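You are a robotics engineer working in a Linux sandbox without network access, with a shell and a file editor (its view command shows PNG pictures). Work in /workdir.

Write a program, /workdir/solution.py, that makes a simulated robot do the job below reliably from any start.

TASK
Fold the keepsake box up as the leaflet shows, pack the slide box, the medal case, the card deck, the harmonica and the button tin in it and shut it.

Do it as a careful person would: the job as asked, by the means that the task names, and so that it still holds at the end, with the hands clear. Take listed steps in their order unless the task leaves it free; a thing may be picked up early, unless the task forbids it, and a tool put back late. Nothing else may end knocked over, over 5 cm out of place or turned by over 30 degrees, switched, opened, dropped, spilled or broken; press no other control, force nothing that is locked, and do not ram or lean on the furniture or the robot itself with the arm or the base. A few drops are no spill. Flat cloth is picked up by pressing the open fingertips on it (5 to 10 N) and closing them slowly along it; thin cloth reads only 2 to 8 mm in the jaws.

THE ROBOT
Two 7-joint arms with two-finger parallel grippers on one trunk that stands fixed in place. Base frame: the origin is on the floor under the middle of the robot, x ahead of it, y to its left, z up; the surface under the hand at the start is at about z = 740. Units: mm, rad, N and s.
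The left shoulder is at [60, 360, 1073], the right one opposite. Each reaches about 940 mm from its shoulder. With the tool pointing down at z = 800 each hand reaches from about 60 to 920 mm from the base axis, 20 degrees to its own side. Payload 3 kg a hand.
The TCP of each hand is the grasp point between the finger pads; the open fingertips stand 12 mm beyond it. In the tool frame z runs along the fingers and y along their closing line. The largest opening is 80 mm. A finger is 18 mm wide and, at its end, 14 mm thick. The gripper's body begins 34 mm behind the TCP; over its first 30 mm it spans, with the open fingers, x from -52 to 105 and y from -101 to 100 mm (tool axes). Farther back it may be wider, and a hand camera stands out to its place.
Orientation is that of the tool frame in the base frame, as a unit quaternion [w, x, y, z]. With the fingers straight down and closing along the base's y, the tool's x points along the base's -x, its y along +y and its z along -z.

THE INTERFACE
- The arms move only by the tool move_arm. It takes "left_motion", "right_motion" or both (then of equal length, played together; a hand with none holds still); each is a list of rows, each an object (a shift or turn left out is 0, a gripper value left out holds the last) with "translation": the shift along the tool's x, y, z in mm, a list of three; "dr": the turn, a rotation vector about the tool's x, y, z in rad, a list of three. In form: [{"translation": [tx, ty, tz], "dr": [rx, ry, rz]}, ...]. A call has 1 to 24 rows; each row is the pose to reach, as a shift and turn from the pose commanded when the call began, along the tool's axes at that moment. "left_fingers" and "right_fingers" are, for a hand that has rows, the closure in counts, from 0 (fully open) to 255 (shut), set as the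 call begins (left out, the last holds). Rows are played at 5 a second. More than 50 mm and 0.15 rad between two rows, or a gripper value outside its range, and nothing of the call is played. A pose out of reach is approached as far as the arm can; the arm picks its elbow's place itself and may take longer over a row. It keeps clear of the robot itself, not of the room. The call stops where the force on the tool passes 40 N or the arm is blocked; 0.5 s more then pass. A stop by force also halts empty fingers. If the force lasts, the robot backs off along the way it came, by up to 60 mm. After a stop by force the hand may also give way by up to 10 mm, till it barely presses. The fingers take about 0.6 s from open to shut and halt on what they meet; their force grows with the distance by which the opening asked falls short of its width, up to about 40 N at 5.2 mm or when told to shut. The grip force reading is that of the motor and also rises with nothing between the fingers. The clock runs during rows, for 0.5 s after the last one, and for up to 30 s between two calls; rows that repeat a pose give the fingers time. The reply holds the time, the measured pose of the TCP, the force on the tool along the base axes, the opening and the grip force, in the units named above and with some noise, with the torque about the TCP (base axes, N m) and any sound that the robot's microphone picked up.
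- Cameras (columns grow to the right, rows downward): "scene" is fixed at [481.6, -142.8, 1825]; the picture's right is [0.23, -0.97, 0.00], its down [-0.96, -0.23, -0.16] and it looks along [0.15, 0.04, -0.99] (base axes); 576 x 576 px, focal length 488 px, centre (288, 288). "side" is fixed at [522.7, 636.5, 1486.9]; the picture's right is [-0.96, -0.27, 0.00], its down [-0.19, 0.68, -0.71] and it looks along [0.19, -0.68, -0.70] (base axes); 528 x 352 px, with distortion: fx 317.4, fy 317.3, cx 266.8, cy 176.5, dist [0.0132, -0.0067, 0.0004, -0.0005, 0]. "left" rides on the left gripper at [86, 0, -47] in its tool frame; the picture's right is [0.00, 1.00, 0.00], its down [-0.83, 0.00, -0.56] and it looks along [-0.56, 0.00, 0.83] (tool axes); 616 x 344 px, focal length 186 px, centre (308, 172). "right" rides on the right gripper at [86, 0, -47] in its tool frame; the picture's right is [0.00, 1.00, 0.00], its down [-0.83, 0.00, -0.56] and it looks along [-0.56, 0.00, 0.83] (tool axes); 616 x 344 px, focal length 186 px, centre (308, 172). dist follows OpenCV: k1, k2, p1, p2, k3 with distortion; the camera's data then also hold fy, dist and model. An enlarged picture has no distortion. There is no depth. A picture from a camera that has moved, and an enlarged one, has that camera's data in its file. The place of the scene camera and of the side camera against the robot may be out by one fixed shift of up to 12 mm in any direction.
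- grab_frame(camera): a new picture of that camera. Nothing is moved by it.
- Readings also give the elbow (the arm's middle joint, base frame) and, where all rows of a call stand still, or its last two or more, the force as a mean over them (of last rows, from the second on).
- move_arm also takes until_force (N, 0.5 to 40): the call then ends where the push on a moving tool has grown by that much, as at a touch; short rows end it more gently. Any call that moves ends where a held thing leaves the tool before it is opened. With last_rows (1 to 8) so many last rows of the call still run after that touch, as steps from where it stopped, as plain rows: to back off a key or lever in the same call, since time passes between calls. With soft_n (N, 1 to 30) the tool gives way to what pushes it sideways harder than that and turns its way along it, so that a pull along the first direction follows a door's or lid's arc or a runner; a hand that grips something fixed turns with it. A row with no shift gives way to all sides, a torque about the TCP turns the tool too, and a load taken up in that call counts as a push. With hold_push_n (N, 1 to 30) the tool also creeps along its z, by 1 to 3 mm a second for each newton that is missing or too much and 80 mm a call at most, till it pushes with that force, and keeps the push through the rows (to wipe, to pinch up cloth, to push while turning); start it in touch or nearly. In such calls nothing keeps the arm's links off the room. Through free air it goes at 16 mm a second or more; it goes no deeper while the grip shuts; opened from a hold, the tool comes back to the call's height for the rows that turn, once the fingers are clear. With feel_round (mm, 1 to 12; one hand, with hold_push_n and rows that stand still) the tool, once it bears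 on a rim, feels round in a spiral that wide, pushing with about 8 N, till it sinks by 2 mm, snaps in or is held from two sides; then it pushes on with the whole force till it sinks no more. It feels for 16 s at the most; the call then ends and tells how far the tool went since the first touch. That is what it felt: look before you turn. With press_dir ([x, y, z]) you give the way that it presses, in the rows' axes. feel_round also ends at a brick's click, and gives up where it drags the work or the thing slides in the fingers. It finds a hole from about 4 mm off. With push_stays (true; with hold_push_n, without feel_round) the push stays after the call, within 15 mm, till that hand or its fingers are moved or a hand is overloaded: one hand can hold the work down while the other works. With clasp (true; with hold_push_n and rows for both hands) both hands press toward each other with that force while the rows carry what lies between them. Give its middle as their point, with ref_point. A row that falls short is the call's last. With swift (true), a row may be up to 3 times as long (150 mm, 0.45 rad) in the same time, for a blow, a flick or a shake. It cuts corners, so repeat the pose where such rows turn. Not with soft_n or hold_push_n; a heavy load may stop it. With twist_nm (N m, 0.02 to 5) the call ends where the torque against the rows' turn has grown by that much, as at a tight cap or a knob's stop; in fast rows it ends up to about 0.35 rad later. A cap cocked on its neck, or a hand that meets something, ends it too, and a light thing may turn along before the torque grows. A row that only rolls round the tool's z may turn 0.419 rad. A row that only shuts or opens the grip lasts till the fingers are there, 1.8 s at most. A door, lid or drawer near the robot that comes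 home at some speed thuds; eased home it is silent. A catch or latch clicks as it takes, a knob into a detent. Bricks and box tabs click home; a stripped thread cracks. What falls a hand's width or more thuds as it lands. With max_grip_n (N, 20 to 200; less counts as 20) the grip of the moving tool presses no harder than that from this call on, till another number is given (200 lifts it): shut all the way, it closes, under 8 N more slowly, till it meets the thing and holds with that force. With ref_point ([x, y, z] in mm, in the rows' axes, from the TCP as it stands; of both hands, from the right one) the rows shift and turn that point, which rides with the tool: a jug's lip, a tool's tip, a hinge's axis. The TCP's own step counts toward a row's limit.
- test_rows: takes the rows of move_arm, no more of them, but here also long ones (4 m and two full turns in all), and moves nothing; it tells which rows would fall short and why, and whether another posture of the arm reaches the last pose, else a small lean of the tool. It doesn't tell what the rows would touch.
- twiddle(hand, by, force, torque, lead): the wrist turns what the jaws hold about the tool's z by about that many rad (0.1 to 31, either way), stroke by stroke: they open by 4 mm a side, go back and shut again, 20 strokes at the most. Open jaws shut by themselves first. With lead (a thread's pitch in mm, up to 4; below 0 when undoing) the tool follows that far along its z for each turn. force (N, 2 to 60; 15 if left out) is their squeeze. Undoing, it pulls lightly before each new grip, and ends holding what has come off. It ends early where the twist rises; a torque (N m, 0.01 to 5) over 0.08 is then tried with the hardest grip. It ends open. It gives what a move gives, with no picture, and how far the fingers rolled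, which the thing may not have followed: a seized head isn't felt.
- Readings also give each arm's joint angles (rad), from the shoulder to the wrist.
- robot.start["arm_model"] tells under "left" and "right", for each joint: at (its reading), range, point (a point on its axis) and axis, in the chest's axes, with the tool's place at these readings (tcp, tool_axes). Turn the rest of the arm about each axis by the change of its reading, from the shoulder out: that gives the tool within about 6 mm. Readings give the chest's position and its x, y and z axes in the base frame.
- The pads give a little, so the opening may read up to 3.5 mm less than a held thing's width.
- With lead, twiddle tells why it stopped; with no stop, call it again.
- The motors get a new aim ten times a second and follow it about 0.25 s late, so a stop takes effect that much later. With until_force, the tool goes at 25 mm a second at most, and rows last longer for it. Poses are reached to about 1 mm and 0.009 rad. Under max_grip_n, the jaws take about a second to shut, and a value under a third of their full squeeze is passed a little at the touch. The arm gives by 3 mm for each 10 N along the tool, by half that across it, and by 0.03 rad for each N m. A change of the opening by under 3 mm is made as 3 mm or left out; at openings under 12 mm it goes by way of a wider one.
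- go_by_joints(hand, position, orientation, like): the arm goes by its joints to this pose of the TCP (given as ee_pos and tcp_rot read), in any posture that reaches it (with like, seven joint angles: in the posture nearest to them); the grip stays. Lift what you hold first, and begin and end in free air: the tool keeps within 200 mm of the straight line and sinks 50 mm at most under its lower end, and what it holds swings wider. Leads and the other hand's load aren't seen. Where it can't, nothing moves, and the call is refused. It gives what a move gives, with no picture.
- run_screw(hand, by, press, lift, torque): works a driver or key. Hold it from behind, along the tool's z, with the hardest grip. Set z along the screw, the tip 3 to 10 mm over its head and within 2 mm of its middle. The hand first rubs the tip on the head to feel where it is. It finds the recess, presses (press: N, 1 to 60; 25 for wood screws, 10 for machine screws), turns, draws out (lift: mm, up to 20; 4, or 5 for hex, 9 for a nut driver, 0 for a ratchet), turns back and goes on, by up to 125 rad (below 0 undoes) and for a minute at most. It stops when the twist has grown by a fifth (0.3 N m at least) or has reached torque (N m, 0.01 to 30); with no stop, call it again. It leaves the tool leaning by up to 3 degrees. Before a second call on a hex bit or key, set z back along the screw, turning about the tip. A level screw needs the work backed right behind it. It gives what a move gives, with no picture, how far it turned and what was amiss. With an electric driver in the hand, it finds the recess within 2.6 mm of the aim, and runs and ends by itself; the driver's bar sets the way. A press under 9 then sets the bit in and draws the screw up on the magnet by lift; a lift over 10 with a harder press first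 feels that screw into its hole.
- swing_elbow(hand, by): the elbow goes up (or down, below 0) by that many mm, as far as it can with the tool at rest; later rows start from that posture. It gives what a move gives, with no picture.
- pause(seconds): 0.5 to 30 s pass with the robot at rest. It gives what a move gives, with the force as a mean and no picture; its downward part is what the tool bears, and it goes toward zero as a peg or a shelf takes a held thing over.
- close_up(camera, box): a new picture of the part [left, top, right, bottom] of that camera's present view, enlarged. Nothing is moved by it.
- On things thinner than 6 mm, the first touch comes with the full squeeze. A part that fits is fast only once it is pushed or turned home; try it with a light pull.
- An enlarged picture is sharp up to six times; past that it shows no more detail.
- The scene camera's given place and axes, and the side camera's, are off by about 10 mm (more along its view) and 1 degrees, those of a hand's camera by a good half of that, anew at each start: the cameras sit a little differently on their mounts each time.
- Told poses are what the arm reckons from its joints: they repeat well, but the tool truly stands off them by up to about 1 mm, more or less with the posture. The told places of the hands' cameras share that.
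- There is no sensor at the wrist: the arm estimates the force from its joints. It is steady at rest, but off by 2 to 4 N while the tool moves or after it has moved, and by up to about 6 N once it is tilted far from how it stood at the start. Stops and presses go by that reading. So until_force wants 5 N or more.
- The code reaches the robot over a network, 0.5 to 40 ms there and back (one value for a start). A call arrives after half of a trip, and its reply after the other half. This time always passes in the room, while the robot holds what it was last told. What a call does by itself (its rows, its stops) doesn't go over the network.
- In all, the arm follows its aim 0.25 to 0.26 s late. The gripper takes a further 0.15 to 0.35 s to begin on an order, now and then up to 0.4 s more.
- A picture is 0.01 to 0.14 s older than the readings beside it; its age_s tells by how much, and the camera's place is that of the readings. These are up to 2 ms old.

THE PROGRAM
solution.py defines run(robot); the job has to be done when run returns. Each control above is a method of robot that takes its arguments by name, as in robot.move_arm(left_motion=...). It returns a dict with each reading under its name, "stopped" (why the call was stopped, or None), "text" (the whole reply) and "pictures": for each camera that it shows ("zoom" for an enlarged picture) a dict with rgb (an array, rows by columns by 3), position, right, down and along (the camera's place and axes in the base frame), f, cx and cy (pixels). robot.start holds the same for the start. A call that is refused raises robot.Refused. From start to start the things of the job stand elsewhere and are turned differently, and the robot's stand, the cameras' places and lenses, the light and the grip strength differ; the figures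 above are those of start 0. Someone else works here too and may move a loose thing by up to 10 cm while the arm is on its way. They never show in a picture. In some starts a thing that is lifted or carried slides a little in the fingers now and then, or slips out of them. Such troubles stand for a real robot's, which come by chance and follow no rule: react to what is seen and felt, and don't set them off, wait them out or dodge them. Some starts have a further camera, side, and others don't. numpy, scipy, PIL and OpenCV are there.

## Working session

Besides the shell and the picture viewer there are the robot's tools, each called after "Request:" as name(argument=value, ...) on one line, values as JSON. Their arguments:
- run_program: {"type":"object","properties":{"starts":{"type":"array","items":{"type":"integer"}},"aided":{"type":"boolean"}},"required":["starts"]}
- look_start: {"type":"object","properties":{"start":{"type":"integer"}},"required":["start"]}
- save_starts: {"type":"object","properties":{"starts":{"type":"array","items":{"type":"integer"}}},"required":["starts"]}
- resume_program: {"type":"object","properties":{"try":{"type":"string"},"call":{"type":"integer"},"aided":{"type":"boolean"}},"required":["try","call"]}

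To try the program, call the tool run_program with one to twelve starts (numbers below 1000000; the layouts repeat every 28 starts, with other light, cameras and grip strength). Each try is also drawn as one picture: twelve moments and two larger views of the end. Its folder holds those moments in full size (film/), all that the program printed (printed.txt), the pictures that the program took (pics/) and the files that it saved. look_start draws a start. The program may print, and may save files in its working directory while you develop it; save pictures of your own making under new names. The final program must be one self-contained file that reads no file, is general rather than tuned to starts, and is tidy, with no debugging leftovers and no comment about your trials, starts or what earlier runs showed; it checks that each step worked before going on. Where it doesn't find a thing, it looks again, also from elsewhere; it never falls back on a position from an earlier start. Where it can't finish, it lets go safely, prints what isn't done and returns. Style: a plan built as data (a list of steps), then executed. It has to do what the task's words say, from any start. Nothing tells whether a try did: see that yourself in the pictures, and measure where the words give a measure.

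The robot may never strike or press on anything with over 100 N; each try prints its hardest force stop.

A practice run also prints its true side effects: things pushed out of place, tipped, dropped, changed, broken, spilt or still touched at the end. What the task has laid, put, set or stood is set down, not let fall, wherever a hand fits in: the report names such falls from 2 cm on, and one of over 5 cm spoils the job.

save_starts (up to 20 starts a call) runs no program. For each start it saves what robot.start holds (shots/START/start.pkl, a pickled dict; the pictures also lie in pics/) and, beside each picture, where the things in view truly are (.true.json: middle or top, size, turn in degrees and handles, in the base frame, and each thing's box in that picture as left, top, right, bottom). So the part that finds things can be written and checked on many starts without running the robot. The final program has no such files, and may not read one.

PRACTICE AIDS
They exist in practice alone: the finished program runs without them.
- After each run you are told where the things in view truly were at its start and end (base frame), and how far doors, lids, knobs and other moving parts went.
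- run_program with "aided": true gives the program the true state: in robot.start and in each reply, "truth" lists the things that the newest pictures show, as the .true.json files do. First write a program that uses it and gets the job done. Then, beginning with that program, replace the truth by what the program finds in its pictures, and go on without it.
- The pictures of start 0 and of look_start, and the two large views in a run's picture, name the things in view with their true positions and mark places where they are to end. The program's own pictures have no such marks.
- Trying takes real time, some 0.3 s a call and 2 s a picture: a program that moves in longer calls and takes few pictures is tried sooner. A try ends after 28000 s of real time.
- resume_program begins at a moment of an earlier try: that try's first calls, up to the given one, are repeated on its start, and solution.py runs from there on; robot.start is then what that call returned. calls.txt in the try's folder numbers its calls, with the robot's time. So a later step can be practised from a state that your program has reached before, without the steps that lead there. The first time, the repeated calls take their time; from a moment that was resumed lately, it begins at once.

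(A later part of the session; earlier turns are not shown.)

```bash
cd /workdir; rm -rf src_109; cp -r src src_109; grep -c "leant\|let_go\|REFUSED\|FAILED" runs/109_*/log.txt; grep -h "leant\|> let_go\|REFUSED\|FAILED\|extra" runs/109_*/log.txt | grep -v "click" | cut -c1-170 | head -40
```

```text
runs/109_start208/log.txt:0
runs/109_start210/log.txt:0
runs/109_start211/log.txt:0
runs/109_start212/log.txt:0
runs/109_start213/log.txt:0
runs/109_start214/log.txt:0
runs/109_start215/log.txt:0
runs/109_start216/log.txt:0
runs/109_start217/log.txt:0
runs/109_start236/log.txt:0
runs/109_start264/log.txt:0
runs/109_start292/log.txt:0
#1275 1626s   extra {'left hand out of reach, approached as far as the arm can': 'row 1'}
#1277 1628s   extra {'left hand out of reach, approached as far as the arm can': 'row 1'}
#1279 1631s   extra {'left hand out of reach, approached as far as the arm can': 'row 1'}
#1450 1895s   extra {'right hand out of reach, approached as far as the arm can': 'row 1'}
#1174 1657s   extra {'right hand out of reach, approached as far as the arm can': 'row 1'}
#1255 1667s   extra {'right hand out of reach, approached as far as the arm can': 'row 1'}
#1257 1669s   extra {'right hand out of reach, approached as far as the arm can': 'row 1'}
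#1174 1522s   extra {'right hand out of reach, approached as far as the arm can': 'row 1'}
#1176 1524s   extra {'right hand out of reach, approached as far as the arm can': 'row 1'}
#1178 1526s   extra {'right hand out of reach, approached as far as the arm can': 'row 1'}
#1205 1670s   extra {'right hand out of reach, approached as far as the arm can': 'row 1'}
#1207 1672s   extra {'right hand out of reach, approached as far as the arm can': 'row 1'}
#1209 1674s   extra {'right hand out of reach, approached as far as the arm can': 'row 1'}
#1248 1741s   extra {'right hand out of reach, approached as far as the arm can': 'row 1'}
#1250 1743s   extra {'right hand out of reach, approached as far as the arm can': 'row 1'}
#1252 1745s   extra {'right hand out of reach, approached as far as the arm can': 'row 1'}
#1398 1838s   extra {'left hand out of reach, approached as far as the arm can': 'row 1'}
#1306 1780s   extra {'left hand out of reach, approached as far as the arm can': 'row 1'}
#1308 1782s   extra {'left hand out of reach, approached as far as the arm can': 'row 1'}
#1310 1784s   extra {'left hand out of reach, approached as far as the arm can': 'row 1'}
#1426 1953s   extra {'left hand out of reach, approached as far as the arm can': 'row 1'}
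```

```bash
cd /workdir; cat src/b_model.py src/e_pinch.py
```

```text
# --------------------------------------------------------------------------------- the blank

Panel = namedtuple('Panel', 'parent hinge out length pieces')     # the pieces are convex outlines


def both_halves(half):
    return half + [(-x, y) for x, y in reversed(half)]


def cut_blank():
    """The panels of the flat blank, each after the one that it hangs on."""
    def strip(parent, start, end, half_widths, *more):
        outline = both_halves(list(zip(half_widths, (start, end))))
        return Panel(parent, (0, start), (0, np.sign(end)), abs(end - start), [outline, *more])

    tabs = [[(s * 38, -212), (s * 73, -212), (s * 73, -217), (s * 38, -217)] for s in (-1, 1)]
    panels = {
        'base': Panel(None, None, None, None, [both_halves([(101.6, -106.5), (101.6, 106.5)])]),
        'front wall': strip('base', -106.5, -157.6, (101.6, 101.6)),
        'wall top': strip('front wall', -157.6, -164.1, (98.8, 98.8)),
        'inner wall': strip('wall top', -164.1, -214.0, (99.0, 96.2), *tabs),
        'back wall': strip('base', 106.5, 157.6, (101.6, 101.6)),
        'lid': strip('back wall', 157.6, 360.5, (97.0, 97.0)),
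        'flap': strip('lid', 360.5, 404.6, (93.0, 80.5)),
    }
    for name, s in (('near', -1), ('far', 1)):
        side = [(101.6, -103.2), (153.0, -103.2), (153.0, 103.2), (101.6, 103.2)]
        panels[f'{name} side'] = Panel('base', (s * 101.6, 0), (s, 0), 51.4, [[(s * x, y) for x, y in side]])
        for end, e in (('front', -1), ('back', 1)):
            ear = [(104.8, 103.2), (150.8, 103.2), (150.8, 144.0), (140.5, 163.0), (104.8, 163.0)]
            panels[f'{name} {end} ear'] = Panel(f'{name} side', (s * 127, e * 103.2), (0, e), 59.8,
                                                [[(s * x, e * y) for x, y in ear]])
        wing = [(97.0, 163.0), (114.0, 171.5), (129.0, 190.0), (140.2, 212.0), (140.2, 338.5), (97.0, 355.5)]
        panels[f'{name} wing'] = Panel('lid', (s * 97, 240), (s, 0), 43.2, [[(s * x, y) for x, y in wing]])
    return panels


PANELS = cut_blank()
HINGES = [name for name, panel in PANELS.items() if panel.parent]
INDEX = {name: 3 + i for i, name in enumerate(HINGES)}     # a state is x, y, yaw and the hinges' angles
HALF_CARD = 1.5


def rim(outline, spacing=9.0):
    """Points round a panel's outline, the outline's direction at each, and which are corners."""
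    corners = np.array([(x, y, 0.0) for x, y in outline])
    points, ways, is_corner = [], [], []
    for a, b in zip(corners, np.roll(corners, -1, axis=0)):
        length = np.linalg.norm(b - a)
        count = max(2, int(round(length / spacing)))
        points += [a + (b - a) * i / count for i in range(count)]
        ways += [(b - a) / length] * count
        is_corner += [True] + [False] * (count - 1)
    return np.array(points), np.array(ways), np.array(is_corner)


RIMS = [(i, rim(outline)) for i, panel in enumerate(PANELS.values()) for outline in panel.pieces]
RIM_POINT, RIM_WAY, RIM_CORNER = (np.concatenate(part) for part in zip(*(parts for _, parts in RIMS)))
RIM_PANEL = np.concatenate([np.full(len(parts[0]), i) for i, parts in RIMS])
RIM_PARTS = np.split(np.arange(len(RIM_POINT)), np.cumsum([len(parts[0]) for _, parts in RIMS])[:-1])


def unfold(state):
    """Where each panel lies: its rotation and its offset, as two arrays."""
    placed = {'base': (rz(state[2]), np.array([state[0], state[1], TABLE + HALF_CARD]))}
    for name in HINGES:
        panel = PANELS[name]
        rotation, offset = placed[panel.parent]
        angle = state[INDEX[name]]
        if angle:
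            fold = turn((panel.out[1], -panel.out[0], 0), angle)
            hinge = np.array([*panel.hinge, 0.0])
            rotation, offset = rotation @ fold, offset + rotation @ (hinge - fold @ hinge)
        placed[name] = rotation, offset
    return tuple(np.array(part) for part in zip(*placed.values()))


def place(frames, points, panels):
    rotations, offsets = frames
    return np.einsum('nij,nj->ni', rotations[panels], points) + offsets[panels]


def faces(state):
    """The rim points of the card's lower and upper faces."""
    frames = unfold(state)
    middle = place(frames, RIM_POINT, RIM_PANEL)
    normal = HALF_CARD * frames[0][RIM_PANEL, :, 2]
    return np.stack([middle - normal, middle + normal])


def distance_to_blank(points, pose):
    """The least distance, in plan, from the points to a flat blank at pose."""
    local = (points - pose[:2]) @ rz(pose[2])[:2, :2]
    return min(np.linalg.norm(np.maximum(abs(local - middle) - half, 0), axis=1).min()
               for middle, half in (((0, 0), (153, 160)), ((0, 257), (140, 93)), ((0, 93.5), (97, 309.5))))


class Blank:
    """What is known of the blank: where it lies and how far each crease is bent."""

    def __init__(self):
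        self.state = np.zeros(3 + len(HINGES))

    def __getitem__(self, hinge):
        return float(self.state[INDEX[hinge]])

    def __setitem__(self, hinge, angle):
        self.state[INDEX[hinge]] = angle

    @property
    def yaw(self):
        return float(self.state[2])

    @property
    def axes(self):
        return rz(self.yaw)

    @property
    def height(self):
        return float(faces(self.state)[..., 2].max()) - TABLE

    def point(self, x, y, z=0.0):
        return np.array([self.state[0], self.state[1], TABLE]) + self.axes @ [x, y, z]

    def local(self, points):
        return (points - self.point(0, 0)) @ self.axes


# ------------------------------------------------------------ raising a panel with one hand

SET = 0.587     # a crease springs back to this share of the angle that it was held at


class Crease:
    """Where a panel's crease lies, and the poses of a hand that closes across it."""

    def __init__(self, blank, name, hand):
        panel = PANELS[name]
        self.length, self.angle = panel.length, blank[name]
        if name == 'wall top':
            self.length += PANELS['inner wall'].length
            self.angle += blank['inner wall']
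        self.origin = blank.point(*panel.hinge)
        self.out = blank.axes @ [*panel.out, 0]
        self.level = blank.axes @ rz(-90 * SIDE[hand] if panel.out[0] else 0) @ DOWN
        self.outer = np.sign(self.level[:, 1] @ self.out)

    def point(self, out, height):
        return self.origin + self.out * out + UP * height

    def tilted(self, tilt):
        """The hand's rotation with the outer finger raised by tilt."""
        return turn(np.cross(self.out, UP), tilt) @ self.level

    def pose(self, heel, gap, tilt):
        """The pose with the inner fingertip's far corner at heel."""
        return tip_pose(heel, self.tilted(tilt), y=-self.outer * (gap / 2 + FINGER))

    def above(self, out, height):
        return tip_pose(self.point(out, height), self.level)

    def pinch_for(self, angle, inside, most_tilt):
        """The gap and tilt at which the outer finger holds the panel at angle."""
        along, normal = unit(angle), unit(angle - 90)
        hinge = np.array([inside, -HALF_CARD]) + HALF_CARD * normal
        contact = hinge + (self.length - 6) * along
        width = np.sqrt(max(contact @ contact - 17.5 ** 2, 0))
        tilt = heading(contact) - heading((width, 17.5))
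        if tilt > most_tilt or angle > 90:
            tilt = most_tilt
            pad = 17.5 if angle < 90 + tilt else 0.0
            width = (hinge @ normal - pad * unit(tilt + 90) @ normal) / (unit(tilt) @ normal)
        return float(np.clip(width - FINGER, 0, 80)), tilt + 1


class Pinch:
    """A hand astride a crease: the inner fingertip holds the blank down, the outer one lifts the panel."""

    def __init__(self, arms, hand, crease, gain):
        self.arms, self.hand, self.crease, self.gain = arms, hand, crease, gain
        self.heel = self.zero = self.tilt = self.width = self.asked = None

    @property
    def gap(self):
        return self.arms.gap(self.hand)

    @property
    def force(self):
        return self.arms.force(self.hand) - self.zero

    @property
    def squeeze(self):
        """The force between the outer pad and the panel's edge."""
        load = np.array([self.force @ self.crease.out, self.force[2]]) @ unit(self.tilt)
        short = self.gap - self.asked
        servo = self.arms.read(self.hand, 'finger_force') if short > 0.5 else self.gain * short
        return servo + load / 2

    def trim(self, press, pull, limit=2.5):
        return self.arms.trim(self.hand, self.zero + press * UP + pull * self.crease.out, limit)

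    def put(self, tilt, width, ask=None, shift=0.0, rows=2, hold=0):
        """Tilt about the heel while the gap becomes width; ask is the gap to order."""
        poses = [self.crease.pose(self.heel + shift * part, self.width + (width - self.width) * part,
                                  self.tilt + (tilt - self.tilt) * part) for part in np.arange(1, rows + 1) / rows]
        self.tilt, self.width, self.heel = tilt, width, self.heel + shift
        self.asked = self.asked if ask is None else ask
        self.arms.play(self.hand, poses + poses[-1:] * hold, ask)

    def land(self, inside, gap, tilt):
        self.heel, self.tilt, self.width, self.asked = self.crease.point(-inside, 8), tilt, gap, gap
        low = self.crease.pose(self.heel, gap, tilt)
        self.arms.move(self.hand, [raised(low, 45), raised(low, 12), low], gap)
        self.zero = self.arms.force(self.hand)
        self.put(tilt, gap, shift=-5.5 * UP)
        for _ in range(5):
            if self.force[2] > 3.5:
                break
            self.put(tilt, gap, shift=-1.5 * UP)

    def close(self, squeeze, shift):
        more = (squeeze - self.squeeze) / self.gain + self.gap - self.asked
        self.put(self.tilt, self.gap - 0.4, self.gap - max(3.1, more), shift, hold=1)

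    def leave(self):
        self.arms.aim[self.hand] = self.arms.pose(self.hand)
        self.arms.shift(self.hand, 10 * UP)
        self.arms.rise(self.hand, 55, gap=80)

    def climb(self, press=27, pull=2):
        """Squeeze the edge of a low panel with the outer pad and tilt the hand, so that friction lifts it."""
        length, angle = self.crease.length, self.crease.angle
        edge = length * unit(angle)[0] + HALF_CARD * unit(angle)[1]
        inside = min(88.5 - edge, 50)
        span = inside + edge - FINGER
        self.land(inside, min(80, span + 5), -1.6)
        self.put(self.tilt, span, span - 2.5, hold=2)
        for _ in range(4):
            if self.force[2] > press - 4:
                break
            self.put(self.tilt, self.gap, shift=self.trim(press, pull, 4))
        self.close(10, self.trim(press, pull))
        self.put(2, self.gap, shift=self.trim(press, pull), rows=3)
        inside = self.gap + FINGER - edge
        on_pad = np.clip(length * unit(angle)[1] - 3, -1, 16)

        def span_at(tilt):
            height = on_pad + HALF_CARD + inside * unit(tilt)[1]
            return inside * unit(tilt)[0] + np.sqrt(max(length ** 2 - height ** 2, 0))

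        def lost(least):
            return self.squeeze < least and on_pad < 9

        for tilt in (5, 8, 11, 14, 17, 20, 22.5, 25, 27.5, 30):
            slack = span_at(self.tilt) - span_at(tilt)
            wanted = np.interp(tilt, [6, 14, 24], [16, 14, 11] if on_pad < 7 else [13, 12, 10])
            wanted += 0.85 * self.gain * slack
            for _ in range(3):
                if self.squeeze > wanted - 1:
                    break
                self.close(wanted, self.trim(press, pull))
                if not lost(3.5):
                    break
            if lost(2.5) or self.gap < 36:
                break
            self.put(tilt, self.gap - slack, shift=self.trim(press, pull), rows=3)
            if lost(2.5):
                break
        if not lost(2.5):
            self.arms.pause(4)
        for _ in range(3):
            wider = min(80, self.gap + 8)
            self.put(self.tilt, wider - 1.5, wider, self.trim(press - 8, 0), rows=3)

    def sweep(self, goal, press=16):
        """Hook the outer finger under a raised panel and close the hand till the panel is at goal."""
        length, angle = self.crease.length, self.crease.angle - 4
        inside, most_tilt = length + 10, 22
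        if length * unit(angle)[0] > 32 or goal < 126:
            inside, most_tilt, goal = min(50, 86 - length * unit(angle)[0]), 30, min(goal, 124)
        gap, tilt = self.crease.pinch_for(angle, inside, most_tilt)
        self.land(inside, min(80, gap + 10), max(tilt - 4, -1))
        self.put(self.tilt, self.width, shift=self.trim(press, 0, 4))
        for bent in np.linspace(angle + 6, goal, int((goal - angle) / 12) + 2):
            gap, tilt = self.crease.pinch_for(bent, inside, most_tilt)
            self.put(tilt, gap, gap + (press * unit(tilt)[1] / 2 - 4) / self.gain, self.trim(press, 1), rows=3)
        self.arms.pause(4)
        for share in (0.85, 0.7, 0.55):
            gap, _ = self.crease.pinch_for(goal * share, inside, most_tilt)
            self.put(self.tilt, gap + 3, gap + 5, self.trim(press - 5, 0), rows=3)
        return goal
```

```bash
cd /workdir; cat src/c_vision.py
```

```text
# ---------------------------------------------------------------------------------- the eyes

NEAR = 20.0                          # what lies nearer to a camera's plane than this is not drawn
CARD_WARMTH, CARD_GREEN = 0.54, 0.07    # the colour of card


class Camera:
    """A hand's camera: how it sits off its told place, and its colour cast."""

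    def __init__(self):
        self.mount = np.zeros(6)
        self.cast = np.zeros(2)


class View:
    """A picture of a hand's camera, with its colours as warmth (red over blue) and green."""

    def __init__(self, picture, camera, flip, tool, gap, load=()):
        self.camera = camera
        self.origin = flip @ picture['position']
        self.axes = np.array([picture['right'], picture['down'], picture['along']]) @ flip
        self.f = picture['f']
        self.centre = np.array([picture['cx'], picture['cy']]) - 0.5
        smooth = cv2.GaussianBlur(np.asarray(picture['rgb'], np.float32), (0, 0), 0.7)
        red, green, blue = np.moveaxis(np.log(smooth + 4), 2, 0)
        self.hues = red - blue, green - (red + blue) / 2
        self.glare = smooth[..., 0] > 235
        self.shape = red.shape
        self.free = ~self.hidden(tool, gap, load)
        self.classify()

    def classify(self):
        self.warmth, self.green = (hue - np.float32(cast) for hue, cast in zip(self.hues, self.camera.cast))
        self.card = (self.warmth > 0.3) & (self.green > -0.02) & (self.green < 0.22) & self.free
        self.table = (self.warmth < -0.04) & (self.green > -0.015) & (self.green < 0.14) & self.free & ~self.glare
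        evidence = np.where(self.card, 1, np.where(self.table, -1, -0.4 * self.free)).astype(np.float32)
        self.evidence = cv2.resize(evidence, None, fx=0.5, fy=0.5, interpolation=cv2.INTER_AREA)

    def balance(self, state):
        """Take the camera's colour cast from the card of the blank."""
        on_blank = (self.draw(faces(state)) > 0) & self.card
        if on_blank.sum() > 500:
            self.camera.cast = np.array([np.median(hue[on_blank]) for hue in self.hues]) - [CARD_WARMTH, CARD_GREEN]
            self.classify()

    def hidden(self, tool, gap, load):
        """The part of the picture that the hand's own fingers and palm, and its load, may hide."""
        profile = (-4, 16), (18, 16), (-4, -40), (34, -40)
        fingers = [[(x, side * (gap / 2 + y), z) for x in (-14, 14) for y, z in profile] for side in (-1, 1)]
        palm = [(18, y, z) for y in (-105, 105) for z in (-37, -70)]
        mask = np.zeros(self.shape, np.uint8)
        for corners in (*fingers, palm, load):
            self.fill(mask, self.project(tool[0] + np.reshape(corners, (-1, 3)) @ tool[1].T)[0])
        return mask > 0

    def lens(self, mount=None):
        mount = self.camera.mount if mount is None else mount
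        axes = Rotation.from_rotvec(mount[3:], degrees=True).as_matrix() @ self.axes
        return self.origin + mount[:3] @ self.axes, axes

    def project(self, points, mount=None):
        """The pixels of points, and whether each lies before the camera."""
        origin, axes = self.lens(mount)
        local = (points - origin) @ axes.T
        return self.centre + self.f * local[..., :2] / np.maximum(local[..., 2:], NEAR), local[..., 2] > NEAR

    def ground(self, pixels, height=0.0):
        """The points at that height over the table which show at pixels."""
        origin, axes = self.lens()
        rays = np.insert((pixels - self.centre) / self.f, 2, 1.0, axis=-1) @ axes
        return origin + rays * (TABLE + height - origin[2]) / np.minimum(rays[..., 2:], -0.05)

    @staticmethod
    def fill(mask, pixels):
        if len(pixels) > 2:
            cv2.fillConvexPoly(mask, cv2.convexHull(np.int32(np.clip(pixels, -1900, 1900) * 16)), 1, shift=4)

    @staticmethod
    def sample(image, pixels):
        pixels = np.float32(pixels).reshape(len(pixels), -1, 2)
        return cv2.remap(np.float32(image), pixels[..., 0], pixels[..., 1], cv2.INTER_LINEAR)

    def draw(self, points, scale=1.0):
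        """The blank's silhouette, from the rim points of its two faces."""
        pixels, seen = self.project(points)
        pixels = (pixels + 0.5) * scale - 0.5
        mask = np.zeros(np.int32(np.multiply(self.shape, scale)), np.uint8)
        for part in RIM_PARTS:
            self.fill(mask, pixels[:, part][seen[:, part]])
        return mask

    def overlap(self, points):
        """How well the silhouette covers what looks like card, and nothing else."""
        return float((self.evidence * self.draw(points, 0.5)).sum())

    def outline(self, state, search):
        """Rim points on the silhouette, each with the edge that the picture shows near it."""
        points = faces(state)
        mask = self.draw(points)
        pixels, seen = self.project(points)
        middle = pixels.mean(axis=0)
        frames = unfold(state)
        way = self.project(place(frames, RIM_POINT + RIM_WAY, RIM_PANEL))[0] - self.project(points.mean(axis=0))[0]
        normal = way[:, ::-1] * [1, -1] / (np.linalg.norm(way, axis=1, keepdims=True) + 1e-9)
        spread = abs(((pixels[1] - middle) * normal).sum(axis=1, keepdims=True))
        covered = [self.sample(mask, middle + s * (spread + 2.5) * normal)[:, 0] > 0.05 for s in (1, -1)]
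        normal[covered[0]] *= -1
        upper = ((pixels[1] - pixels[0]) * normal).sum(axis=1) > 0
        edge = np.where(upper[:, None], pixels[1], pixels[0])
        inside = ((edge > search + 3) & (edge < np.array(self.shape[::-1]) - search - 4)).all(axis=1)
        keep = np.flatnonzero(seen.all(axis=0) & inside & (covered[0] != covered[1]) & ~RIM_CORNER)
        offsets = np.arange(-search - 2, search + 2.1, 0.5)
        line = edge[keep, None] + offsets[:, None] * normal[keep, None]
        if len(keep):
            free = self.sample(self.free, line).min(axis=1) > 0.5
            keep, line = keep[free], line[free]
        if not len(keep):
            return None
        warmth, card = self.sample(self.warmth, line), self.sample(self.card, line)
        level = warmth - (CARD_WARMTH + np.clip(warmth[:, 4:].min(axis=1, keepdims=True), -0.35, 0.15)) / 2
        crossing = (level[:, 3:-4] > 0) & (level[:, 4:-3] <= 0) & (card[:, :-7] > 0.5) & (card[:, 7:] < 0.5)
        best = np.where(crossing, abs(offsets[3:-4] + 0.25), 99).argmin(axis=1) + 3
        row = np.arange(len(keep))
        a, b = level[row, best], level[row, best + 1]
        offset = offsets[best] + 0.5 * a / np.maximum(a - b, 1e-6)
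        found = crossing.any(axis=1)
        local = RIM_POINT[keep] + np.where(upper[keep], HALF_CARD, -HALF_CARD)[:, None] * UP
        return Edges(self, local, RIM_PANEL[keep], normal[keep],
                     (edge[keep] * normal[keep]).sum(axis=1) + np.where(found, offset, 0), found)


class Edges(namedtuple('Edges', 'view points panels normals levels found')):
    def misfit(self, frames, mount=None):
        """By how many pixels the edges seen lie outside the model's."""
        pixels, _ = self.view.project(place(frames, self.points, self.panels), mount)
        return self.levels - (pixels * self.normals).sum(axis=1)


def ascend(score, start, steps, halvings):
    """A nearby maximum of score, by trying each of the steps both ways, then smaller ones."""
    best, top = np.array(start, float), score(start)
    for scale in 0.5 ** np.arange(halvings + 1):
        for _ in range(12):
            before = top
            for step in steps:
                for sign in (scale, -scale):
                    value = score(best + sign * step)
                    if value > top:
                        best, top = best + sign * step, value
                        break
            if top == before:
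                break
    return best, top


def coarse_pose(views, state, step, halvings):
    """Shift and turn the blank till its silhouette covers the card."""
    local = (faces(state) - [state[0], state[1], 0]) @ rz(state[2])

    def score(pose):
        points = local @ rz(pose[2]).T + [pose[0], pose[1], 0]
        return sum(view.overlap(points) for view in views)

    along = unit(state[2])
    steps = [np.array([step, 0, 0]), np.array([0, step, 0]), np.array([0, 0, step / 4]),
             np.array([*(along * step), step / 4])]
    pose, top = ascend(score, state[:3], steps, halvings)
    return np.concatenate([pose, state[3:]]), top


def coarse_angles(views, state, hinge, low, high):
    """The state with the hinge at each angle where the silhouette covers the card well, the best first."""
    trials = np.tile(state, (int((high - low) / 4) + 1, 1))
    trials[:, INDEX[hinge]] = low + 4 * np.arange(len(trials))
    scores = np.array([sum(view.overlap(points) for view in views) for points in map(faces, trials)])
    scores -= 0.05 * abs(trials - state).sum(axis=1)
    padded = np.pad(scores, 1, constant_values=-np.inf)
    peaks = np.flatnonzero((scores >= padded[:-2]) & (scores > padded[2:]))
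    return trials[peaks[np.argsort(-scores[peaks])]]


def fine_fit(views, state, doubt, camera=None):
    """Fit the state, which is known to within doubt, to the edges; given a camera, its mount too.

    Returns the state and the share of the silhouette that fits.
    """
    size = len(state)
    values = np.concatenate([state, camera.mount if camera else np.zeros(6)])
    prior = np.concatenate([state, np.zeros(6)])
    doubt = np.concatenate([doubt, [6, 6, 6, 1, 1, 1] if camera else np.zeros(6)])
    free = np.flatnonzero(doubt)
    share = 0.0

    def misfit(edges, values):
        frames = unfold(values[:size])
        return np.concatenate([e.misfit(frames, values[size:] if camera else None) for e in edges])

    for search in (7, 5, 3, 3):
        edges = [e for e in (view.outline(values[:size], search) for view in views) if e]
        if not edges:
            return values[:size], 0.0
        found = np.concatenate([e.found for e in edges])
        error = misfit(edges, values)
        slopes = np.stack([error - misfit(edges, values + 0.1 * np.eye(len(values))[i]) for i in free], axis=1) / 0.1
        change = np.zeros(len(free))
        for scale in (search / 2, search / 4, search / 4):
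            weights = found / (1 + ((error - slopes @ change) / scale) ** 2) ** 2
            change = np.linalg.solve((slopes.T * weights) @ slopes + np.diag(doubt[free] ** -2.0),
                                     (slopes.T * weights) @ error + (prior - values)[free] / doubt[free] ** 2)
        values[free] += change
        if camera:
            camera.mount = values[size:].copy()
        share = float((found & (abs(error - slopes @ change) < 1.2)).sum() / max(len(found), 30))
    return values[:size], share


def pose_doubt(shift=30.0, spin=10.0):
    return np.concatenate([[shift, shift, spin], np.zeros(len(HINGES))])


def search_blank(views, state):
    """Look for the blank all over the views, however it is turned."""
    pixels = [np.argwhere(view.card[::4, ::4])[:, ::-1] * 4.0 for view in views]
    points = np.concatenate([view.ground(p) for view, p in zip(views, pixels)])
    points = points[(abs(points[:, 0] - 650) < 300) & (abs(points[:, 1]) < 600)]
    if len(points) < 50:
        return state, 0.0
    trials = []
    for yaw in range(0, 360, 30):
        trial = state.copy()
        trial[:3] = *(np.median(points, axis=0) - rz(yaw) @ [0, 90, 0])[:2], yaw
        trials.append(coarse_pose(views, trial, 40.0, 1))
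    best = sorted(trials, key=lambda trial: -trial[1])[:4]
    state = max((coarse_pose(views, trial[0], 10.0, 1) for trial in best), key=lambda trial: trial[1])[0]
    state[2] = wrap(state[2])
    return fine_fit(views, state, pose_doubt())
```

```bash
cd /workdir; cat src/[a-g]_*.py > solution.py; cp solution.py sol_110.py; python3 -m py_compile solution.py && echo compiled; awk 'length>120' solution.py | wc -l; grep -n -i "truth\|open(\|pickle\|print(" solution.py; wc -l solution.py
```

```text
compiled
0
663:    def footprint(self, pose):
1154:                 if np.linalg.norm(THINGS[name].footprint(self.places[name]) - point[:2], axis=1).min() < 10]
1212:        others = [THINGS[other].footprint(place) for other, place in self.places.items()
1226:        points = THINGS[name].footprint(place)
1245:            points = THINGS[name].footprint(place)
1320:            room = min(self.finger_room(name, place), self.room_round(THINGS[name].footprint(place), name), 12)
1934:            print(f'Gave up: {why}. Not done: ' + '; '.join(step[0] for step in PLAN[number:]))
1936:    print('The box is folded, packed and shut.')
1936 solution.py
```

Request:
run_program(starts=[26,27,300,301,302,303,304,305,306,307,308,309])

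```text
start 26: the program ran to its end; ended at 1703 s after 1284 calls; force stops 3, the hardest at 40 N; side effects: none; picture: runs/110_start26/film.png
truly, at the start (base frame, mm): keepsake box middle [601.0, -55.0, 741.0], turned -11.0 degrees; slide box middle [854.0, 458.0, 750.0], turned 176.0 degrees; keepsake box inside top [602.0, -53.0, 743.0], turned -11.0 degrees; medal case middle [539.0, 423.0, 750.0], turned 134.0 degrees; card deck middle [542.0, -412.0, 749.0], turned 97.0 degrees; harmonica middle [654.0, -399.0, 749.0], turned -95.0 degrees; button tin middle [859.0, -347.0, 750.0], turned -29.0 degrees; keepsake box lid middle [649.0, 200.0, 741.0], turned to 0.0 degrees (shut 90.0, open 0.0); keepsake box back wall middle [626.0, 75.0, 741.0], turned to -0.0 degrees (shut 90.0, open 0.0); keepsake box left lid wing middle [535.0, 225.0, 741.0], turned to 0.0 degrees (shut 90.0, open 0.0); keepsake box left back ear middle [501.0, 99.0, 741.0], turned to 0.0 degrees (shut 90.0, open 0.0); keepsake box right lid wing middle [765.0, 182.0, 741.0], turned to 0.0 degrees (shut 90.0, open 0.0); keepsake box lid flap middle [672.0, 321.0, 741.0], turned to 0.0 degrees (shut 90.0, open 0.0); keepsake box right back ear middle [751.0, 51.0, 741.0], turned to 0.0 degrees (shut 90.0, open 0.0); keepsake box inner wall middle [566.0, -241.0, 741.0], turned to 0.0 degrees (shut 90.0, open 0.0); keepsake box wall top middle [571.0, -213.0, 741.0], turned to -0.0 degrees (shut 90.0, open 0.0)
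truly, at the end (base frame, mm): keepsake box middle [623.0, -217.0, 741.0], turned 0.0 degrees; slide box middle [663.0, -255.0, 753.0], turned 90.0 degrees; keepsake box inside top [623.0, -215.0, 743.0], turned 0.0 degrees; medal case middle [665.0, -175.0, 753.0], turned 90.0 degrees; card deck middle [583.0, -251.0, 752.0], turned 0.0 degrees; harmonica middle [589.0, -146.0, 752.0], turned 180.0 degrees; button tin middle [583.0, -189.0, 753.0], turned 60.0 degrees; keepsake box left front ear middle [550.0, -320.0, 767.0], turned to 89.6 degrees (shut 90.0, open 0.0); keepsake box left side middle [521.0, -217.0, 767.0], turned to 89.4 degrees (shut 90.0, open 0.0); keepsake box left lid wing middle [527.0, -213.0, 771.0], turned to 93.7 degrees (shut 90.0, open 0.0); keepsake box wall top middle [623.0, -320.0, 793.0], turned to 89.9 degrees (shut 90.0, open 0.0); keepsake box front wall middle [623.0, -324.0, 767.0], turned to 89.4 degrees (shut 90.0, open 0.0); keepsake box inner wall middle [623.0, -316.0, 767.0], turned to 89.3 degrees (shut 90.0, open 0.0); keepsake box lid flap middle [623.0, -312.0, 768.0], turned to 86.6 degrees (shut 90.0, open 0.0); keepsake box lid middle [623.0, -210.0, 791.0], turned to 93.2 degrees (shut 90.0, open 0.0); keepsake box right front ear middle [695.0, -320.0, 767.0], turned to 89.6 degrees (shut 90.0, open 0.0)
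truly, parts that move: keepsake box lid turns from 90 (shut) to 0 (open) degrees: 0 at the start, -2.2 to 93.2 on the way, 93.2 at the end; keepsake box back wall turns from 90 (shut) to 0 (open) degrees: -0 at the start, -0.3 to 90.5 on the way, 87.6 at the end; keepsake box left lid wing turns from 90 (shut) to 0 (open) degrees: 0 at the start, 0 to 159.9 on the way, 93.7 at the end; keepsake box left back ear turns from 90 (shut) to 0 (open) degrees: 0 at the start, -77.7 to 149.9 on the way, 89.5 at the end; keepsake box right lid wing turns from 90 (shut) to 0 (open) degrees: 0 at the start, 0 to 168.8 on the way, 100.2 at the end; keepsake box lid flap turns from 90 (shut) to 0 (open) degrees: 0 at the start, 0 to 107.6 on the way, 86.6 at the end; keepsake box right back ear turns from 90 (shut) to 0 (open) degrees: 0 at the start, -78.6 to 149.3 on the way, 89.5 at the end; keepsake box inner wall turns from 90 (shut) to 0 (open) degrees: 0 at the start, -6.1 to 104.5 on the way, 89.3 at the end
The box is folded, packed and shut.

start 27: the program ran to its end; ended at 1843 s after 1318 calls; force stops 0; side effects: none; picture: runs/110_start27/film.png
truly, at the start (base frame, mm): keepsake box middle [717.0, 127.0, 741.0], turned -179.0 degrees; slide box middle [672.0, 422.0, 750.0], turned 46.0 degrees; keepsake box inside top [717.0, 125.0, 743.0], turned -179.0 degrees; medal case middle [689.0, 537.0, 750.0], turned -22.0 degrees; card deck middle [821.0, -385.0, 749.0], turned 61.0 degrees; harmonica middle [572.0, -283.0, 749.0], turned 82.0 degrees; button tin middle [693.0, -412.0, 750.0], turned -48.0 degrees; keepsake box right front ear middle [588.0, 256.0, 741.0], turned to -0.0 degrees (shut 90.0, open 0.0); keepsake box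 right lid wing middle [605.0, -139.0, 741.0], turned to 0.0 degrees (shut 90.0, open 0.0); keepsake box right side middle [590.0, 124.0, 741.0], turned to 0.0 degrees (shut 90.0, open 0.0); keepsake box front wall middle [715.0, 259.0, 741.0], turned to -0.0 degrees (shut 90.0, open 0.0); keepsake box lid middle [722.0, -133.0, 741.0], turned to 0.0 degrees (shut 90.0, open 0.0); keepsake box wall top middle [714.0, 288.0, 741.0], turned to -0.0 degrees (shut 90.0, open 0.0); keepsake box lid flap middle [725.0, -255.0, 741.0], turned to 0.0 degrees (shut 90.0, open 0.0); keepsake box inner wall middle [713.0, 316.0, 741.0], turned to 0.0 degrees (shut 90.0, open 0.0); keepsake box right back ear middle [593.0, -8.0, 741.0], turned to 0.0 degrees (shut 90.0, open 0.0)
truly, at the end (base frame, mm): keepsake box middle [621.0, 208.0, 741.0], turned 180.0 degrees; slide box middle [661.0, 244.0, 753.0], turned -90.0 degrees; keepsake box inside top [621.0, 206.0, 743.0], turned 180.0 degrees; medal case middle [665.0, 164.0, 753.0], turned -91.0 degrees; card deck middle [583.0, 243.0, 752.0], turned -1.0 degrees; harmonica middle [588.0, 141.0, 752.0], turned -1.0 degrees; keepsake box right front ear middle [550.0, 312.0, 767.0], turned to 89.6 degrees (shut 90.0, open 0.0); keepsake box right side middle [520.0, 209.0, 767.0], turned to 89.5 degrees (shut 90.0, open 0.0); keepsake box right lid wing middle [526.0, 205.0, 771.0], turned to 94.4 degrees (shut 90.0, open 0.0); keepsake box wall top middle [622.0, 311.0, 792.0], turned to 90.8 degrees (shut 90.0, open 0.0); keepsake box front wall middle [622.0, 315.0, 767.0], turned to 89.4 degrees (shut 90.0, open 0.0); keepsake box lid flap middle [622.0, 303.0, 770.0], turned to 86.8 degrees (shut 90.0, open 0.0);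 keepsake box inner wall middle [622.0, 307.0, 767.0], turned to 88.4 degrees (shut 90.0, open 0.0); keepsake box lid middle [621.0, 201.0, 792.0], turned to 92.9 degrees (shut 90.0, open 0.0); keepsake box left front ear middle [694.0, 311.0, 767.0], turned to 89.6 degrees (shut 90.0, open 0.0); keepsake box right back ear middle [547.0, 105.0, 767.0], turned to 89.4 degrees (shut 90.0, open 0.0)
truly, parts that move: keepsake box right front ear turns from 90 (shut) to 0 (open) degrees: -0 at the start, -77.5 to 145.1 on the way, 89.6 at the end; keepsake box right lid wing turns from 90 (shut) to 0 (open) degrees: 0 at the start, 0 to 162.2 on the way, 94.4 at the end; keepsake box right side turns from 90 (shut) to 0 (open) degrees: 0 at the start, 0 to 162 on the way, 89.5 at the end; keepsake box front wall turns from 90 (shut) to 0 (open) degrees: -0 at the start, -0.1 to 90.5 on the way, 89.4 at the end; keepsake box lid turns from 90 (shut) to 0 (open) degrees: 0 at the start, -2.2 to 92.9 on the way, 92.9 at the end; keepsake box wall top turns from 90 (shut) to 0 (open) degrees: -0 at the start, -0.2 to 107.6 on the way, 90.8 at the end; keepsake box lid flap turns from 90 (shut) to 0 (open) degrees: 0 at the start, 0 to 104.5 on the way, 86.8 at the end; keepsake box inner wall turns from 90 (shut) to 0 (open) degrees: 0 at the start, -6.1 to 100.6 on the way, 88.4 at the end
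The box is folded, packed and shut.

start 300: the program ran to its end; ended at 1697 s after 1301 calls; force stops 4, the hardest at 44 N; side effects: none; picture: runs/110_start300/film.png
truly, at the start (base frame, mm): keepsake box middle [629.0, -232.0, 741.0], turned -8.0 degrees; slide box middle [582.0, 439.0, 750.0], turned 102.0 degrees; keepsake box inside top [629.0, -231.0, 743.0], turned -8.0 degrees; medal case middle [635.0, 335.0, 750.0], turned 8.0 degrees; card deck middle [551.0, -575.0, 749.0], turned 148.0 degrees; harmonica middle [937.0, -375.0, 749.0], turned 48.0 degrees; button tin middle [750.0, -513.0, 750.0], turned 141.0 degrees; keepsake box left lid wing middle [548.0, 44.0, 741.0], turned to 0.0 degrees (shut 90.0, open 0.0); keepsake box front wall middle [611.0, -364.0, 741.0], turned to -0.0 degrees (shut 90.0, open 0.0); keepsake box wall top middle [607.0, -392.0, 741.0], turned to -0.0 degrees (shut 90.0, open 0.0); keepsake box lid flap middle [680.0, 146.0, 741.0], turned to 0.0 degrees (shut 90.0, open 0.0); keepsake box inner wall middle [603.0, -420.0, 741.0], turned to 0.0 degrees (shut 90.0, open 0.0); keepsake box lid middle [663.0, 25.0, 741.0], turned to 0.0 degrees (shut 90.0, open 0.0); keepsake box left front ear middle [485.0, -347.0, 741.0], turned to -0.0 degrees (shut 90.0, open 0.0); keepsake box right front ear middle [737.0, -381.0, 741.0], turned to -0.0 degrees (shut 90.0, open 0.0); keepsake box left side middle [503.0, -215.0, 741.0], turned to 0.0 degrees (shut 90.0, open 0.0)
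truly, at the end (base frame, mm): keepsake box middle [621.0, -217.0, 741.0], turned 0.0 degrees; slide box middle [662.0, -256.0, 753.0], turned 90.0 degrees; medal case middle [664.0, -175.0, 753.0], turned -90.0 degrees; card deck middle [582.0, -254.0, 752.0], turned 180.0 degrees; harmonica middle [589.0, -149.0, 752.0], turned 0.0 degrees; button tin middle [579.0, -195.0, 753.0], turned -129.0 degrees; keepsake box left front ear middle [549.0, -321.0, 767.0], turned to 89.6 degrees (shut 90.0, open 0.0); keepsake box left side middle [519.0, -217.0, 767.0], turned to 90.5 degrees (shut 90.0, open 0.0); keepsake box left lid wing middle [525.0, -214.0, 772.0], turned to 94.1 degrees (shut 90.0, open 0.0); keepsake box wall top middle [621.0, -321.0, 793.0], turned to 85.5 degrees (shut 90.0, open 0.0); keepsake box front wall middle [621.0, -324.0, 767.0], turned to 89.5 degrees (shut 90.0, open 0.0); keepsake box lid flap middle [621.0, -313.0, 770.0], turned to 86.9 degrees (shut 90.0, open 0.0); keepsake box inner wall middle [621.0, -317.0, 768.0], turned to 93.6 degrees (shut 90.0, open 0.0); keepsake box lid middle [621.0, -210.0, 792.0], turned to 92.8 degrees (shut 90.0, open 0.0); keepsake box right front ear middle [693.0, -321.0, 767.0], turned to 89.6 degrees (shut 90.0, open 0.0); keepsake box left back ear middle [548.0, -114.0, 767.0], turned to 89.5 degrees (shut 90.0, open 0.0)
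truly, parts that move: keepsake box left lid wing turns from 90 (shut) to 0 (open) degrees: 0 at the start, 0 to 161.6 on the way, 94.1 at the end; keepsake box front wall turns from 90 (shut) to 0 (open) degrees: -0 at the start, -0.1 to 90.6 on the way, 89.5 at the end; keepsake box wall top turns from 90 (shut) to 0 (open) degrees: -0 at the start, -0.2 to 89.3 on the way, 85.5 at the end; keepsake box lid flap turns from 90 (shut) to 0 (open) degrees: 0 at the start, 0 to 110.4 on the way, 86.9 at the end; keepsake box inner wall turns from 90 (shut) to 0 (open) degrees: 0 at the start, -0.1 to 130.5 on the way, 93.6 at the end; keepsake box lid turns from 90 (shut) to 0 (open) degrees: 0 at the start, -2.2 to 92.8 on the way, 92.8 at the end; keepsake box left front ear turns from 90 (shut) to 0 (open) degrees: -0 at the start, -76.3 to 143.4 on the way, 89.6 at the end; keepsake box right front ear turns from 90 (shut) to 0 (open) degrees: -0 at the start, -78.2 to 143.6 on the way, 89.6 at the end
The box is folded, packed and shut.

start 301: the program ran to its end; ended at 1835 s after 1277 calls; force stops 0; side effects: none; picture: runs/110_start301/film.png
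truly, at the start (base frame, mm): keepsake box middle [650.0, -139.0, 741.0], turned 14.0 degrees; slide box middle [600.0, 352.0, 750.0], turned -162.0 degrees; keepsake box inside top [649.0, -137.0, 743.0], turned 14.0 degrees; medal case middle [768.0, 265.0, 750.0], turned 150.0 degrees; card deck middle [574.0, -488.0, 749.0], turned 89.0 degrees; harmonica middle [670.0, -592.0, 749.0], turned 148.0 degrees; button tin middle [845.0, -459.0, 750.0], turned 157.0 degrees; keepsake box left front ear middle [559.0, -299.0, 741.0], turned to -0.0 degrees (shut 90.0, open 0.0); keepsake box left lid wing middle [472.0, 87.0, 741.0], turned to 0.0 degrees (shut 90.0, open 0.0); keepsake box left back ear middle [495.0, -42.0, 741.0], turned to 0.0 degrees (shut 90.0, open 0.0); keepsake box left side middle [526.0, -170.0, 741.0], turned to 0.0 degrees (shut 90.0, open 0.0); keepsake box lid middle [587.0, 112.0, 741.0], turned to 0.0 degrees (shut 90.0, open 0.0); keepsake box inner wall middle [696.0, -323.0, 741.0], turned to 0.0 degrees (shut 90.0, open 0.0); keepsake box wall top middle [689.0, -295.0, 741.0], turned to -0.0 degrees (shut 90.0, open 0.0); keepsake box front wall middle [682.0, -267.0, 741.0], turned to -0.0 degrees (shut 90.0, open 0.0); keepsake box back wall middle [618.0, -11.0, 741.0], turned to -0.0 degrees (shut 90.0, open 0.0)
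truly, at the end (base frame, mm): keepsake box middle [620.0, -218.0, 741.0], turned -1.0 degrees; slide box middle [659.0, -257.0, 753.0], turned 90.0 degrees; keepsake box inside top [620.0, -216.0, 743.0], turned -1.0 degrees; medal case middle [665.0, -176.0, 753.0], turned 90.0 degrees; card deck middle [581.0, -253.0, 752.0], turned -1.0 degrees; harmonica middle [586.0, -148.0, 752.0], turned 179.0 degrees; button tin middle [582.0, -194.0, 753.0], turned -114.0 degrees; keepsake box left front ear middle [547.0, -321.0, 767.0], turned to 89.6 degrees (shut 90.0, open 0.0); keepsake box left side middle [519.0, -217.0, 767.0], turned to 90.0 degrees (shut 90.0, open 0.0); keepsake box left lid wing middle [525.0, -213.0, 771.0], turned to 96.2 degrees (shut 90.0, open 0.0); keepsake box wall top middle [619.0, -322.0, 793.0], turned to 90.0 degrees (shut 90.0, open 0.0); keepsake box front wall middle [619.0, -325.0, 767.0], turned to 89.4 degrees (shut 90.0, open 0.0); keepsake box inner wall middle [619.0, -318.0, 767.0], turned to 89.2 degrees (shut 90.0, open 0.0); keepsake box lid flap middle [619.0, -313.0, 769.0], turned to 86.8 degrees (shut 90.0, open 0.0); keepsake box lid middle [620.0, -211.0, 792.0], turned to 92.9 degrees (shut 90.0, open 0.0); keepsake box right front ear middle [691.0, -322.0, 767.0], turned to 89.6 degrees (shut 90.0, open 0.0)
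truly, parts that move: keepsake box left front ear turns from 90 (shut) to 0 (open) degrees: -0 at the start, -76.8 to 143.4 on the way, 89.6 at the end; keepsake box left lid wing turns from 90 (shut) to 0 (open) degrees: 0 at the start, 0 to 164.6 on the way, 96.2 at the end; keepsake box left back ear turns from 90 (shut) to 0 (open) degrees: 0 at the start, -77.2 to 151 on the way, 89.5 at the end; keepsake box left side turns from 90 (shut) to 0 (open) degrees: 0 at the start, 0 to 161.8 on the way, 90 at the end; keepsake box lid turns from 90 (shut) to 0 (open) degrees: 0 at the start, -2.3 to 92.9 on the way, 92.9 at the end; keepsake box inner wall turns from 90 (shut) to 0 (open) degrees: 0 at the start, -5.9 to 100.7 on the way, 89.2 at the end; keepsake box wall top turns from 90 (shut) to 0 (open) degrees: -0 at the start, -0.2 to 105.9 on the way, 90 at the end; keepsake box front wall turns from 90 (shut) to 0 (open) degrees: -0 at the start, -0.1 to 90.5 on the way, 89.4 at the end
The box is folded, packed and shut.

start 302: the program ran to its end; ended at 1657 s after 1256 calls; force stops 3, the hardest at 45 N; side effects: none; picture: runs/110_start302/film.png
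truly, at the start (base frame, mm): keepsake box middle [618.0, -70.0, 741.0], turned 2.0 degrees; slide box middle [661.0, 445.0, 750.0], turned -159.0 degrees; keepsake box inside top [618.0, -68.0, 743.0], turned 2.0 degrees; medal case middle [767.0, 482.0, 750.0], turned -111.0 degrees; card deck middle [579.0, -422.0, 749.0], turned 127.0 degrees; harmonica middle [679.0, -512.0, 749.0], turned 67.0 degrees; button tin middle [806.0, -290.0, 750.0], turned -8.0 degrees; keepsake box lid middle [610.0, 189.0, 741.0], turned to 0.0 degrees (shut 90.0, open 0.0); keepsake box right lid wing middle [727.0, 196.0, 741.0], turned to 0.0 degrees (shut 90.0, open 0.0); keepsake box lid flap middle [606.0, 311.0, 741.0], turned to 0.0 degrees (shut 90.0, open 0.0); keepsake box inner wall middle [625.0, -260.0, 741.0], turned to 0.0 degrees (shut 90.0, open 0.0); keepsake box wall top middle [624.0, -231.0, 741.0], turned to -0.0 degrees (shut 90.0, open 0.0); keepsake box left lid wing middle [492.0, 189.0, 741.0], turned to 0.0 degrees (shut 90.0, open 0.0); keepsake box front wall middle [623.0, -202.0, 741.0], turned to -0.0 degrees (shut 90.0, open 0.0); keepsake box left front ear middle [496.0, -207.0, 741.0], turned to -0.0 degrees (shut 90.0, open 0.0); keepsake box back wall middle [614.0, 62.0, 741.0], turned to -0.0 degrees (shut 90.0, open 0.0)
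truly, at the end (base frame, mm): keepsake box middle [619.0, -205.0, 741.0], turned 0.0 degrees; slide box middle [658.0, -240.0, 753.0], turned 90.0 degrees; keepsake box inside top [619.0, -203.0, 743.0], turned 0.0 degrees; medal case middle [662.0, -162.0, 753.0], turned 90.0 degrees; card deck middle [580.0, -238.0, 752.0], turned -180.0 degrees; harmonica middle [585.0, -135.0, 752.0], turned 0.0 degrees; button tin middle [579.0, -179.0, 753.0], turned 82.0 degrees; keepsake box left front ear middle [546.0, -308.0, 767.0], turned to 89.6 degrees (shut 90.0, open 0.0); keepsake box left side middle [517.0, -205.0, 767.0], turned to 89.6 degrees (shut 90.0, open 0.0); keepsake box left lid wing middle [524.0, -201.0, 772.0], turned to 96.7 degrees (shut 90.0, open 0.0); keepsake box wall top middle [619.0, -308.0, 793.0], turned to 89.9 degrees (shut 90.0, open 0.0); keepsake box front wall middle [619.0, -311.0, 767.0], turned to 89.4 degrees (shut 90.0, open 0.0); keepsake box lid flap middle [619.0, -300.0, 770.0], turned to 86.9 degrees (shut 90.0, open 0.0); keepsake box inner wall middle [619.0, -304.0, 767.0], turned to 89.3 degrees (shut 90.0, open 0.0); keepsake box lid middle [619.0, -198.0, 792.0], turned to 92.8 degrees (shut 90.0, open 0.0); keepsake box right front ear middle [691.0, -308.0, 767.0], turned to 89.6 degrees (shut 90.0, open 0.0)
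truly, parts that move: keepsake box lid turns from 90 (shut) to 0 (open) degrees: 0 at the start, -2.2 to 92.8 on the way, 92.8 at the end; keepsake box right lid wing turns from 90 (shut) to 0 (open) degrees: 0 at the start, 0 to 162.2 on the way, 94.8 at the end; keepsake box lid flap turns from 90 (shut) to 0 (open) degrees: 0 at the start, 0 to 112.1 on the way, 86.9 at the end; keepsake box inner wall turns from 90 (shut) to 0 (open) degrees: 0 at the start, -6.1 to 103.7 on the way, 89.3 at the end; keepsake box wall top turns from 90 (shut) to 0 (open) degrees: -0 at the start, -0.2 to 104.4 on the way, 89.9 at the end; keepsake box left lid wing turns from 90 (shut) to 0 (open) degrees: 0 at the start, 0 to 165.5 on the way, 96.7 at the end; keepsake box front wall turns from 90 (shut) to 0 (open) degrees: -0 at the start, -0.1 to 90.6 on the way, 89.4 at the end; keepsake box left front ear turns from 90 (shut) to 0 (open) degrees: -0 at the start, -74.6 to 142.3 on the way, 89.6 at the end
The box is folded, packed and shut.

start 303: the program ran to its end; ended at 1957 s after 1544 calls; force stops 4, the hardest at 43 N; side effects: none; picture: runs/110_start303/film.png
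truly, at the start (base frame, mm): keepsake box middle [714.0, -45.0, 741.0], turned 8.0 degrees; slide box middle [625.0, 495.0, 750.0], turned -164.0 degrees; keepsake box inside top [714.0, -43.0, 743.0], turned 8.0 degrees; medal case middle [779.0, 471.0, 750.0], turned -74.0 degrees; card deck middle [689.0, -427.0, 749.0], turned 29.0 degrees; harmonica middle [892.0, -318.0, 749.0], turned -66.0 degrees; button tin middle [795.0, -336.0, 750.0], turned -121.0 degrees; keepsake box left front ear middle [608.0, -195.0, 741.0], turned to -0.0 degrees (shut 90.0, open 0.0); keepsake box inner wall middle [742.0, -232.0, 741.0], turned to 0.0 degrees (shut 90.0, open 0.0); keepsake box wall top middle [738.0, -204.0, 741.0], turned to -0.0 degrees (shut 90.0, open 0.0); keepsake box front wall middle [734.0, -176.0, 741.0], turned to -0.0 degrees (shut 90.0, open 0.0); keepsake box left lid wing middle [559.0, 198.0, 741.0], turned to 0.0 degrees (shut 90.0, open 0.0); keepsake box left side middle [588.0, -64.0, 741.0], turned to 0.0 degrees (shut 90.0, open 0.0); keepsake box left back ear middle [569.0, 67.0, 741.0], turned to 0.0 degrees (shut 90.0, open 0.0); keepsake box lid middle [676.0, 211.0, 741.0], turned to 0.0 degrees (shut 90.0, open 0.0); keepsake box lid flap middle [658.0, 333.0, 741.0], turned to 0.0 degrees (shut 90.0, open 0.0)
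truly, at the end (base frame, mm): keepsake box middle [622.0, -206.0, 741.0], turned 0.0 degrees; slide box middle [661.0, -246.0, 753.0], turned 89.0 degrees; medal case middle [665.0, -165.0, 753.0], turned -90.0 degrees; card deck middle [582.0, -242.0, 752.0], turned 0.0 degrees; harmonica middle [588.0, -137.0, 752.0], turned -1.0 degrees; button tin middle [581.0, -180.0, 753.0], turned -31.0 degrees; keepsake box left side middle [520.0, -206.0, 767.0], turned to 89.5 degrees (shut 90.0, open 0.0); keepsake box left lid wing middle [526.0, -202.0, 771.0], turned to 92.9 degrees (shut 90.0, open 0.0); keepsake box wall top middle [621.0, -310.0, 793.0], turned to 90.5 degrees (shut 90.0, open 0.0); keepsake box front wall middle [621.0, -313.0, 767.0], turned to 89.4 degrees (shut 90.0, open 0.0); keepsake box inner wall middle [621.0, -306.0, 767.0], turned to 88.7 degrees (shut 90.0, open 0.0); keepsake box lid flap middle [621.0, -302.0, 769.0], turned to 86.7 degrees (shut 90.0, open 0.0); keepsake box lid middle [622.0, -199.0, 791.0], turned to 93.1 degrees (shut 90.0, open 0.0); keepsake box right front ear middle [693.0, -310.0, 767.0], turned to 89.6 degrees (shut 90.0, open 0.0); keepsake box left back ear middle [549.0, -102.0, 767.0], turned to 89.4 degrees (shut 90.0, open 0.0)
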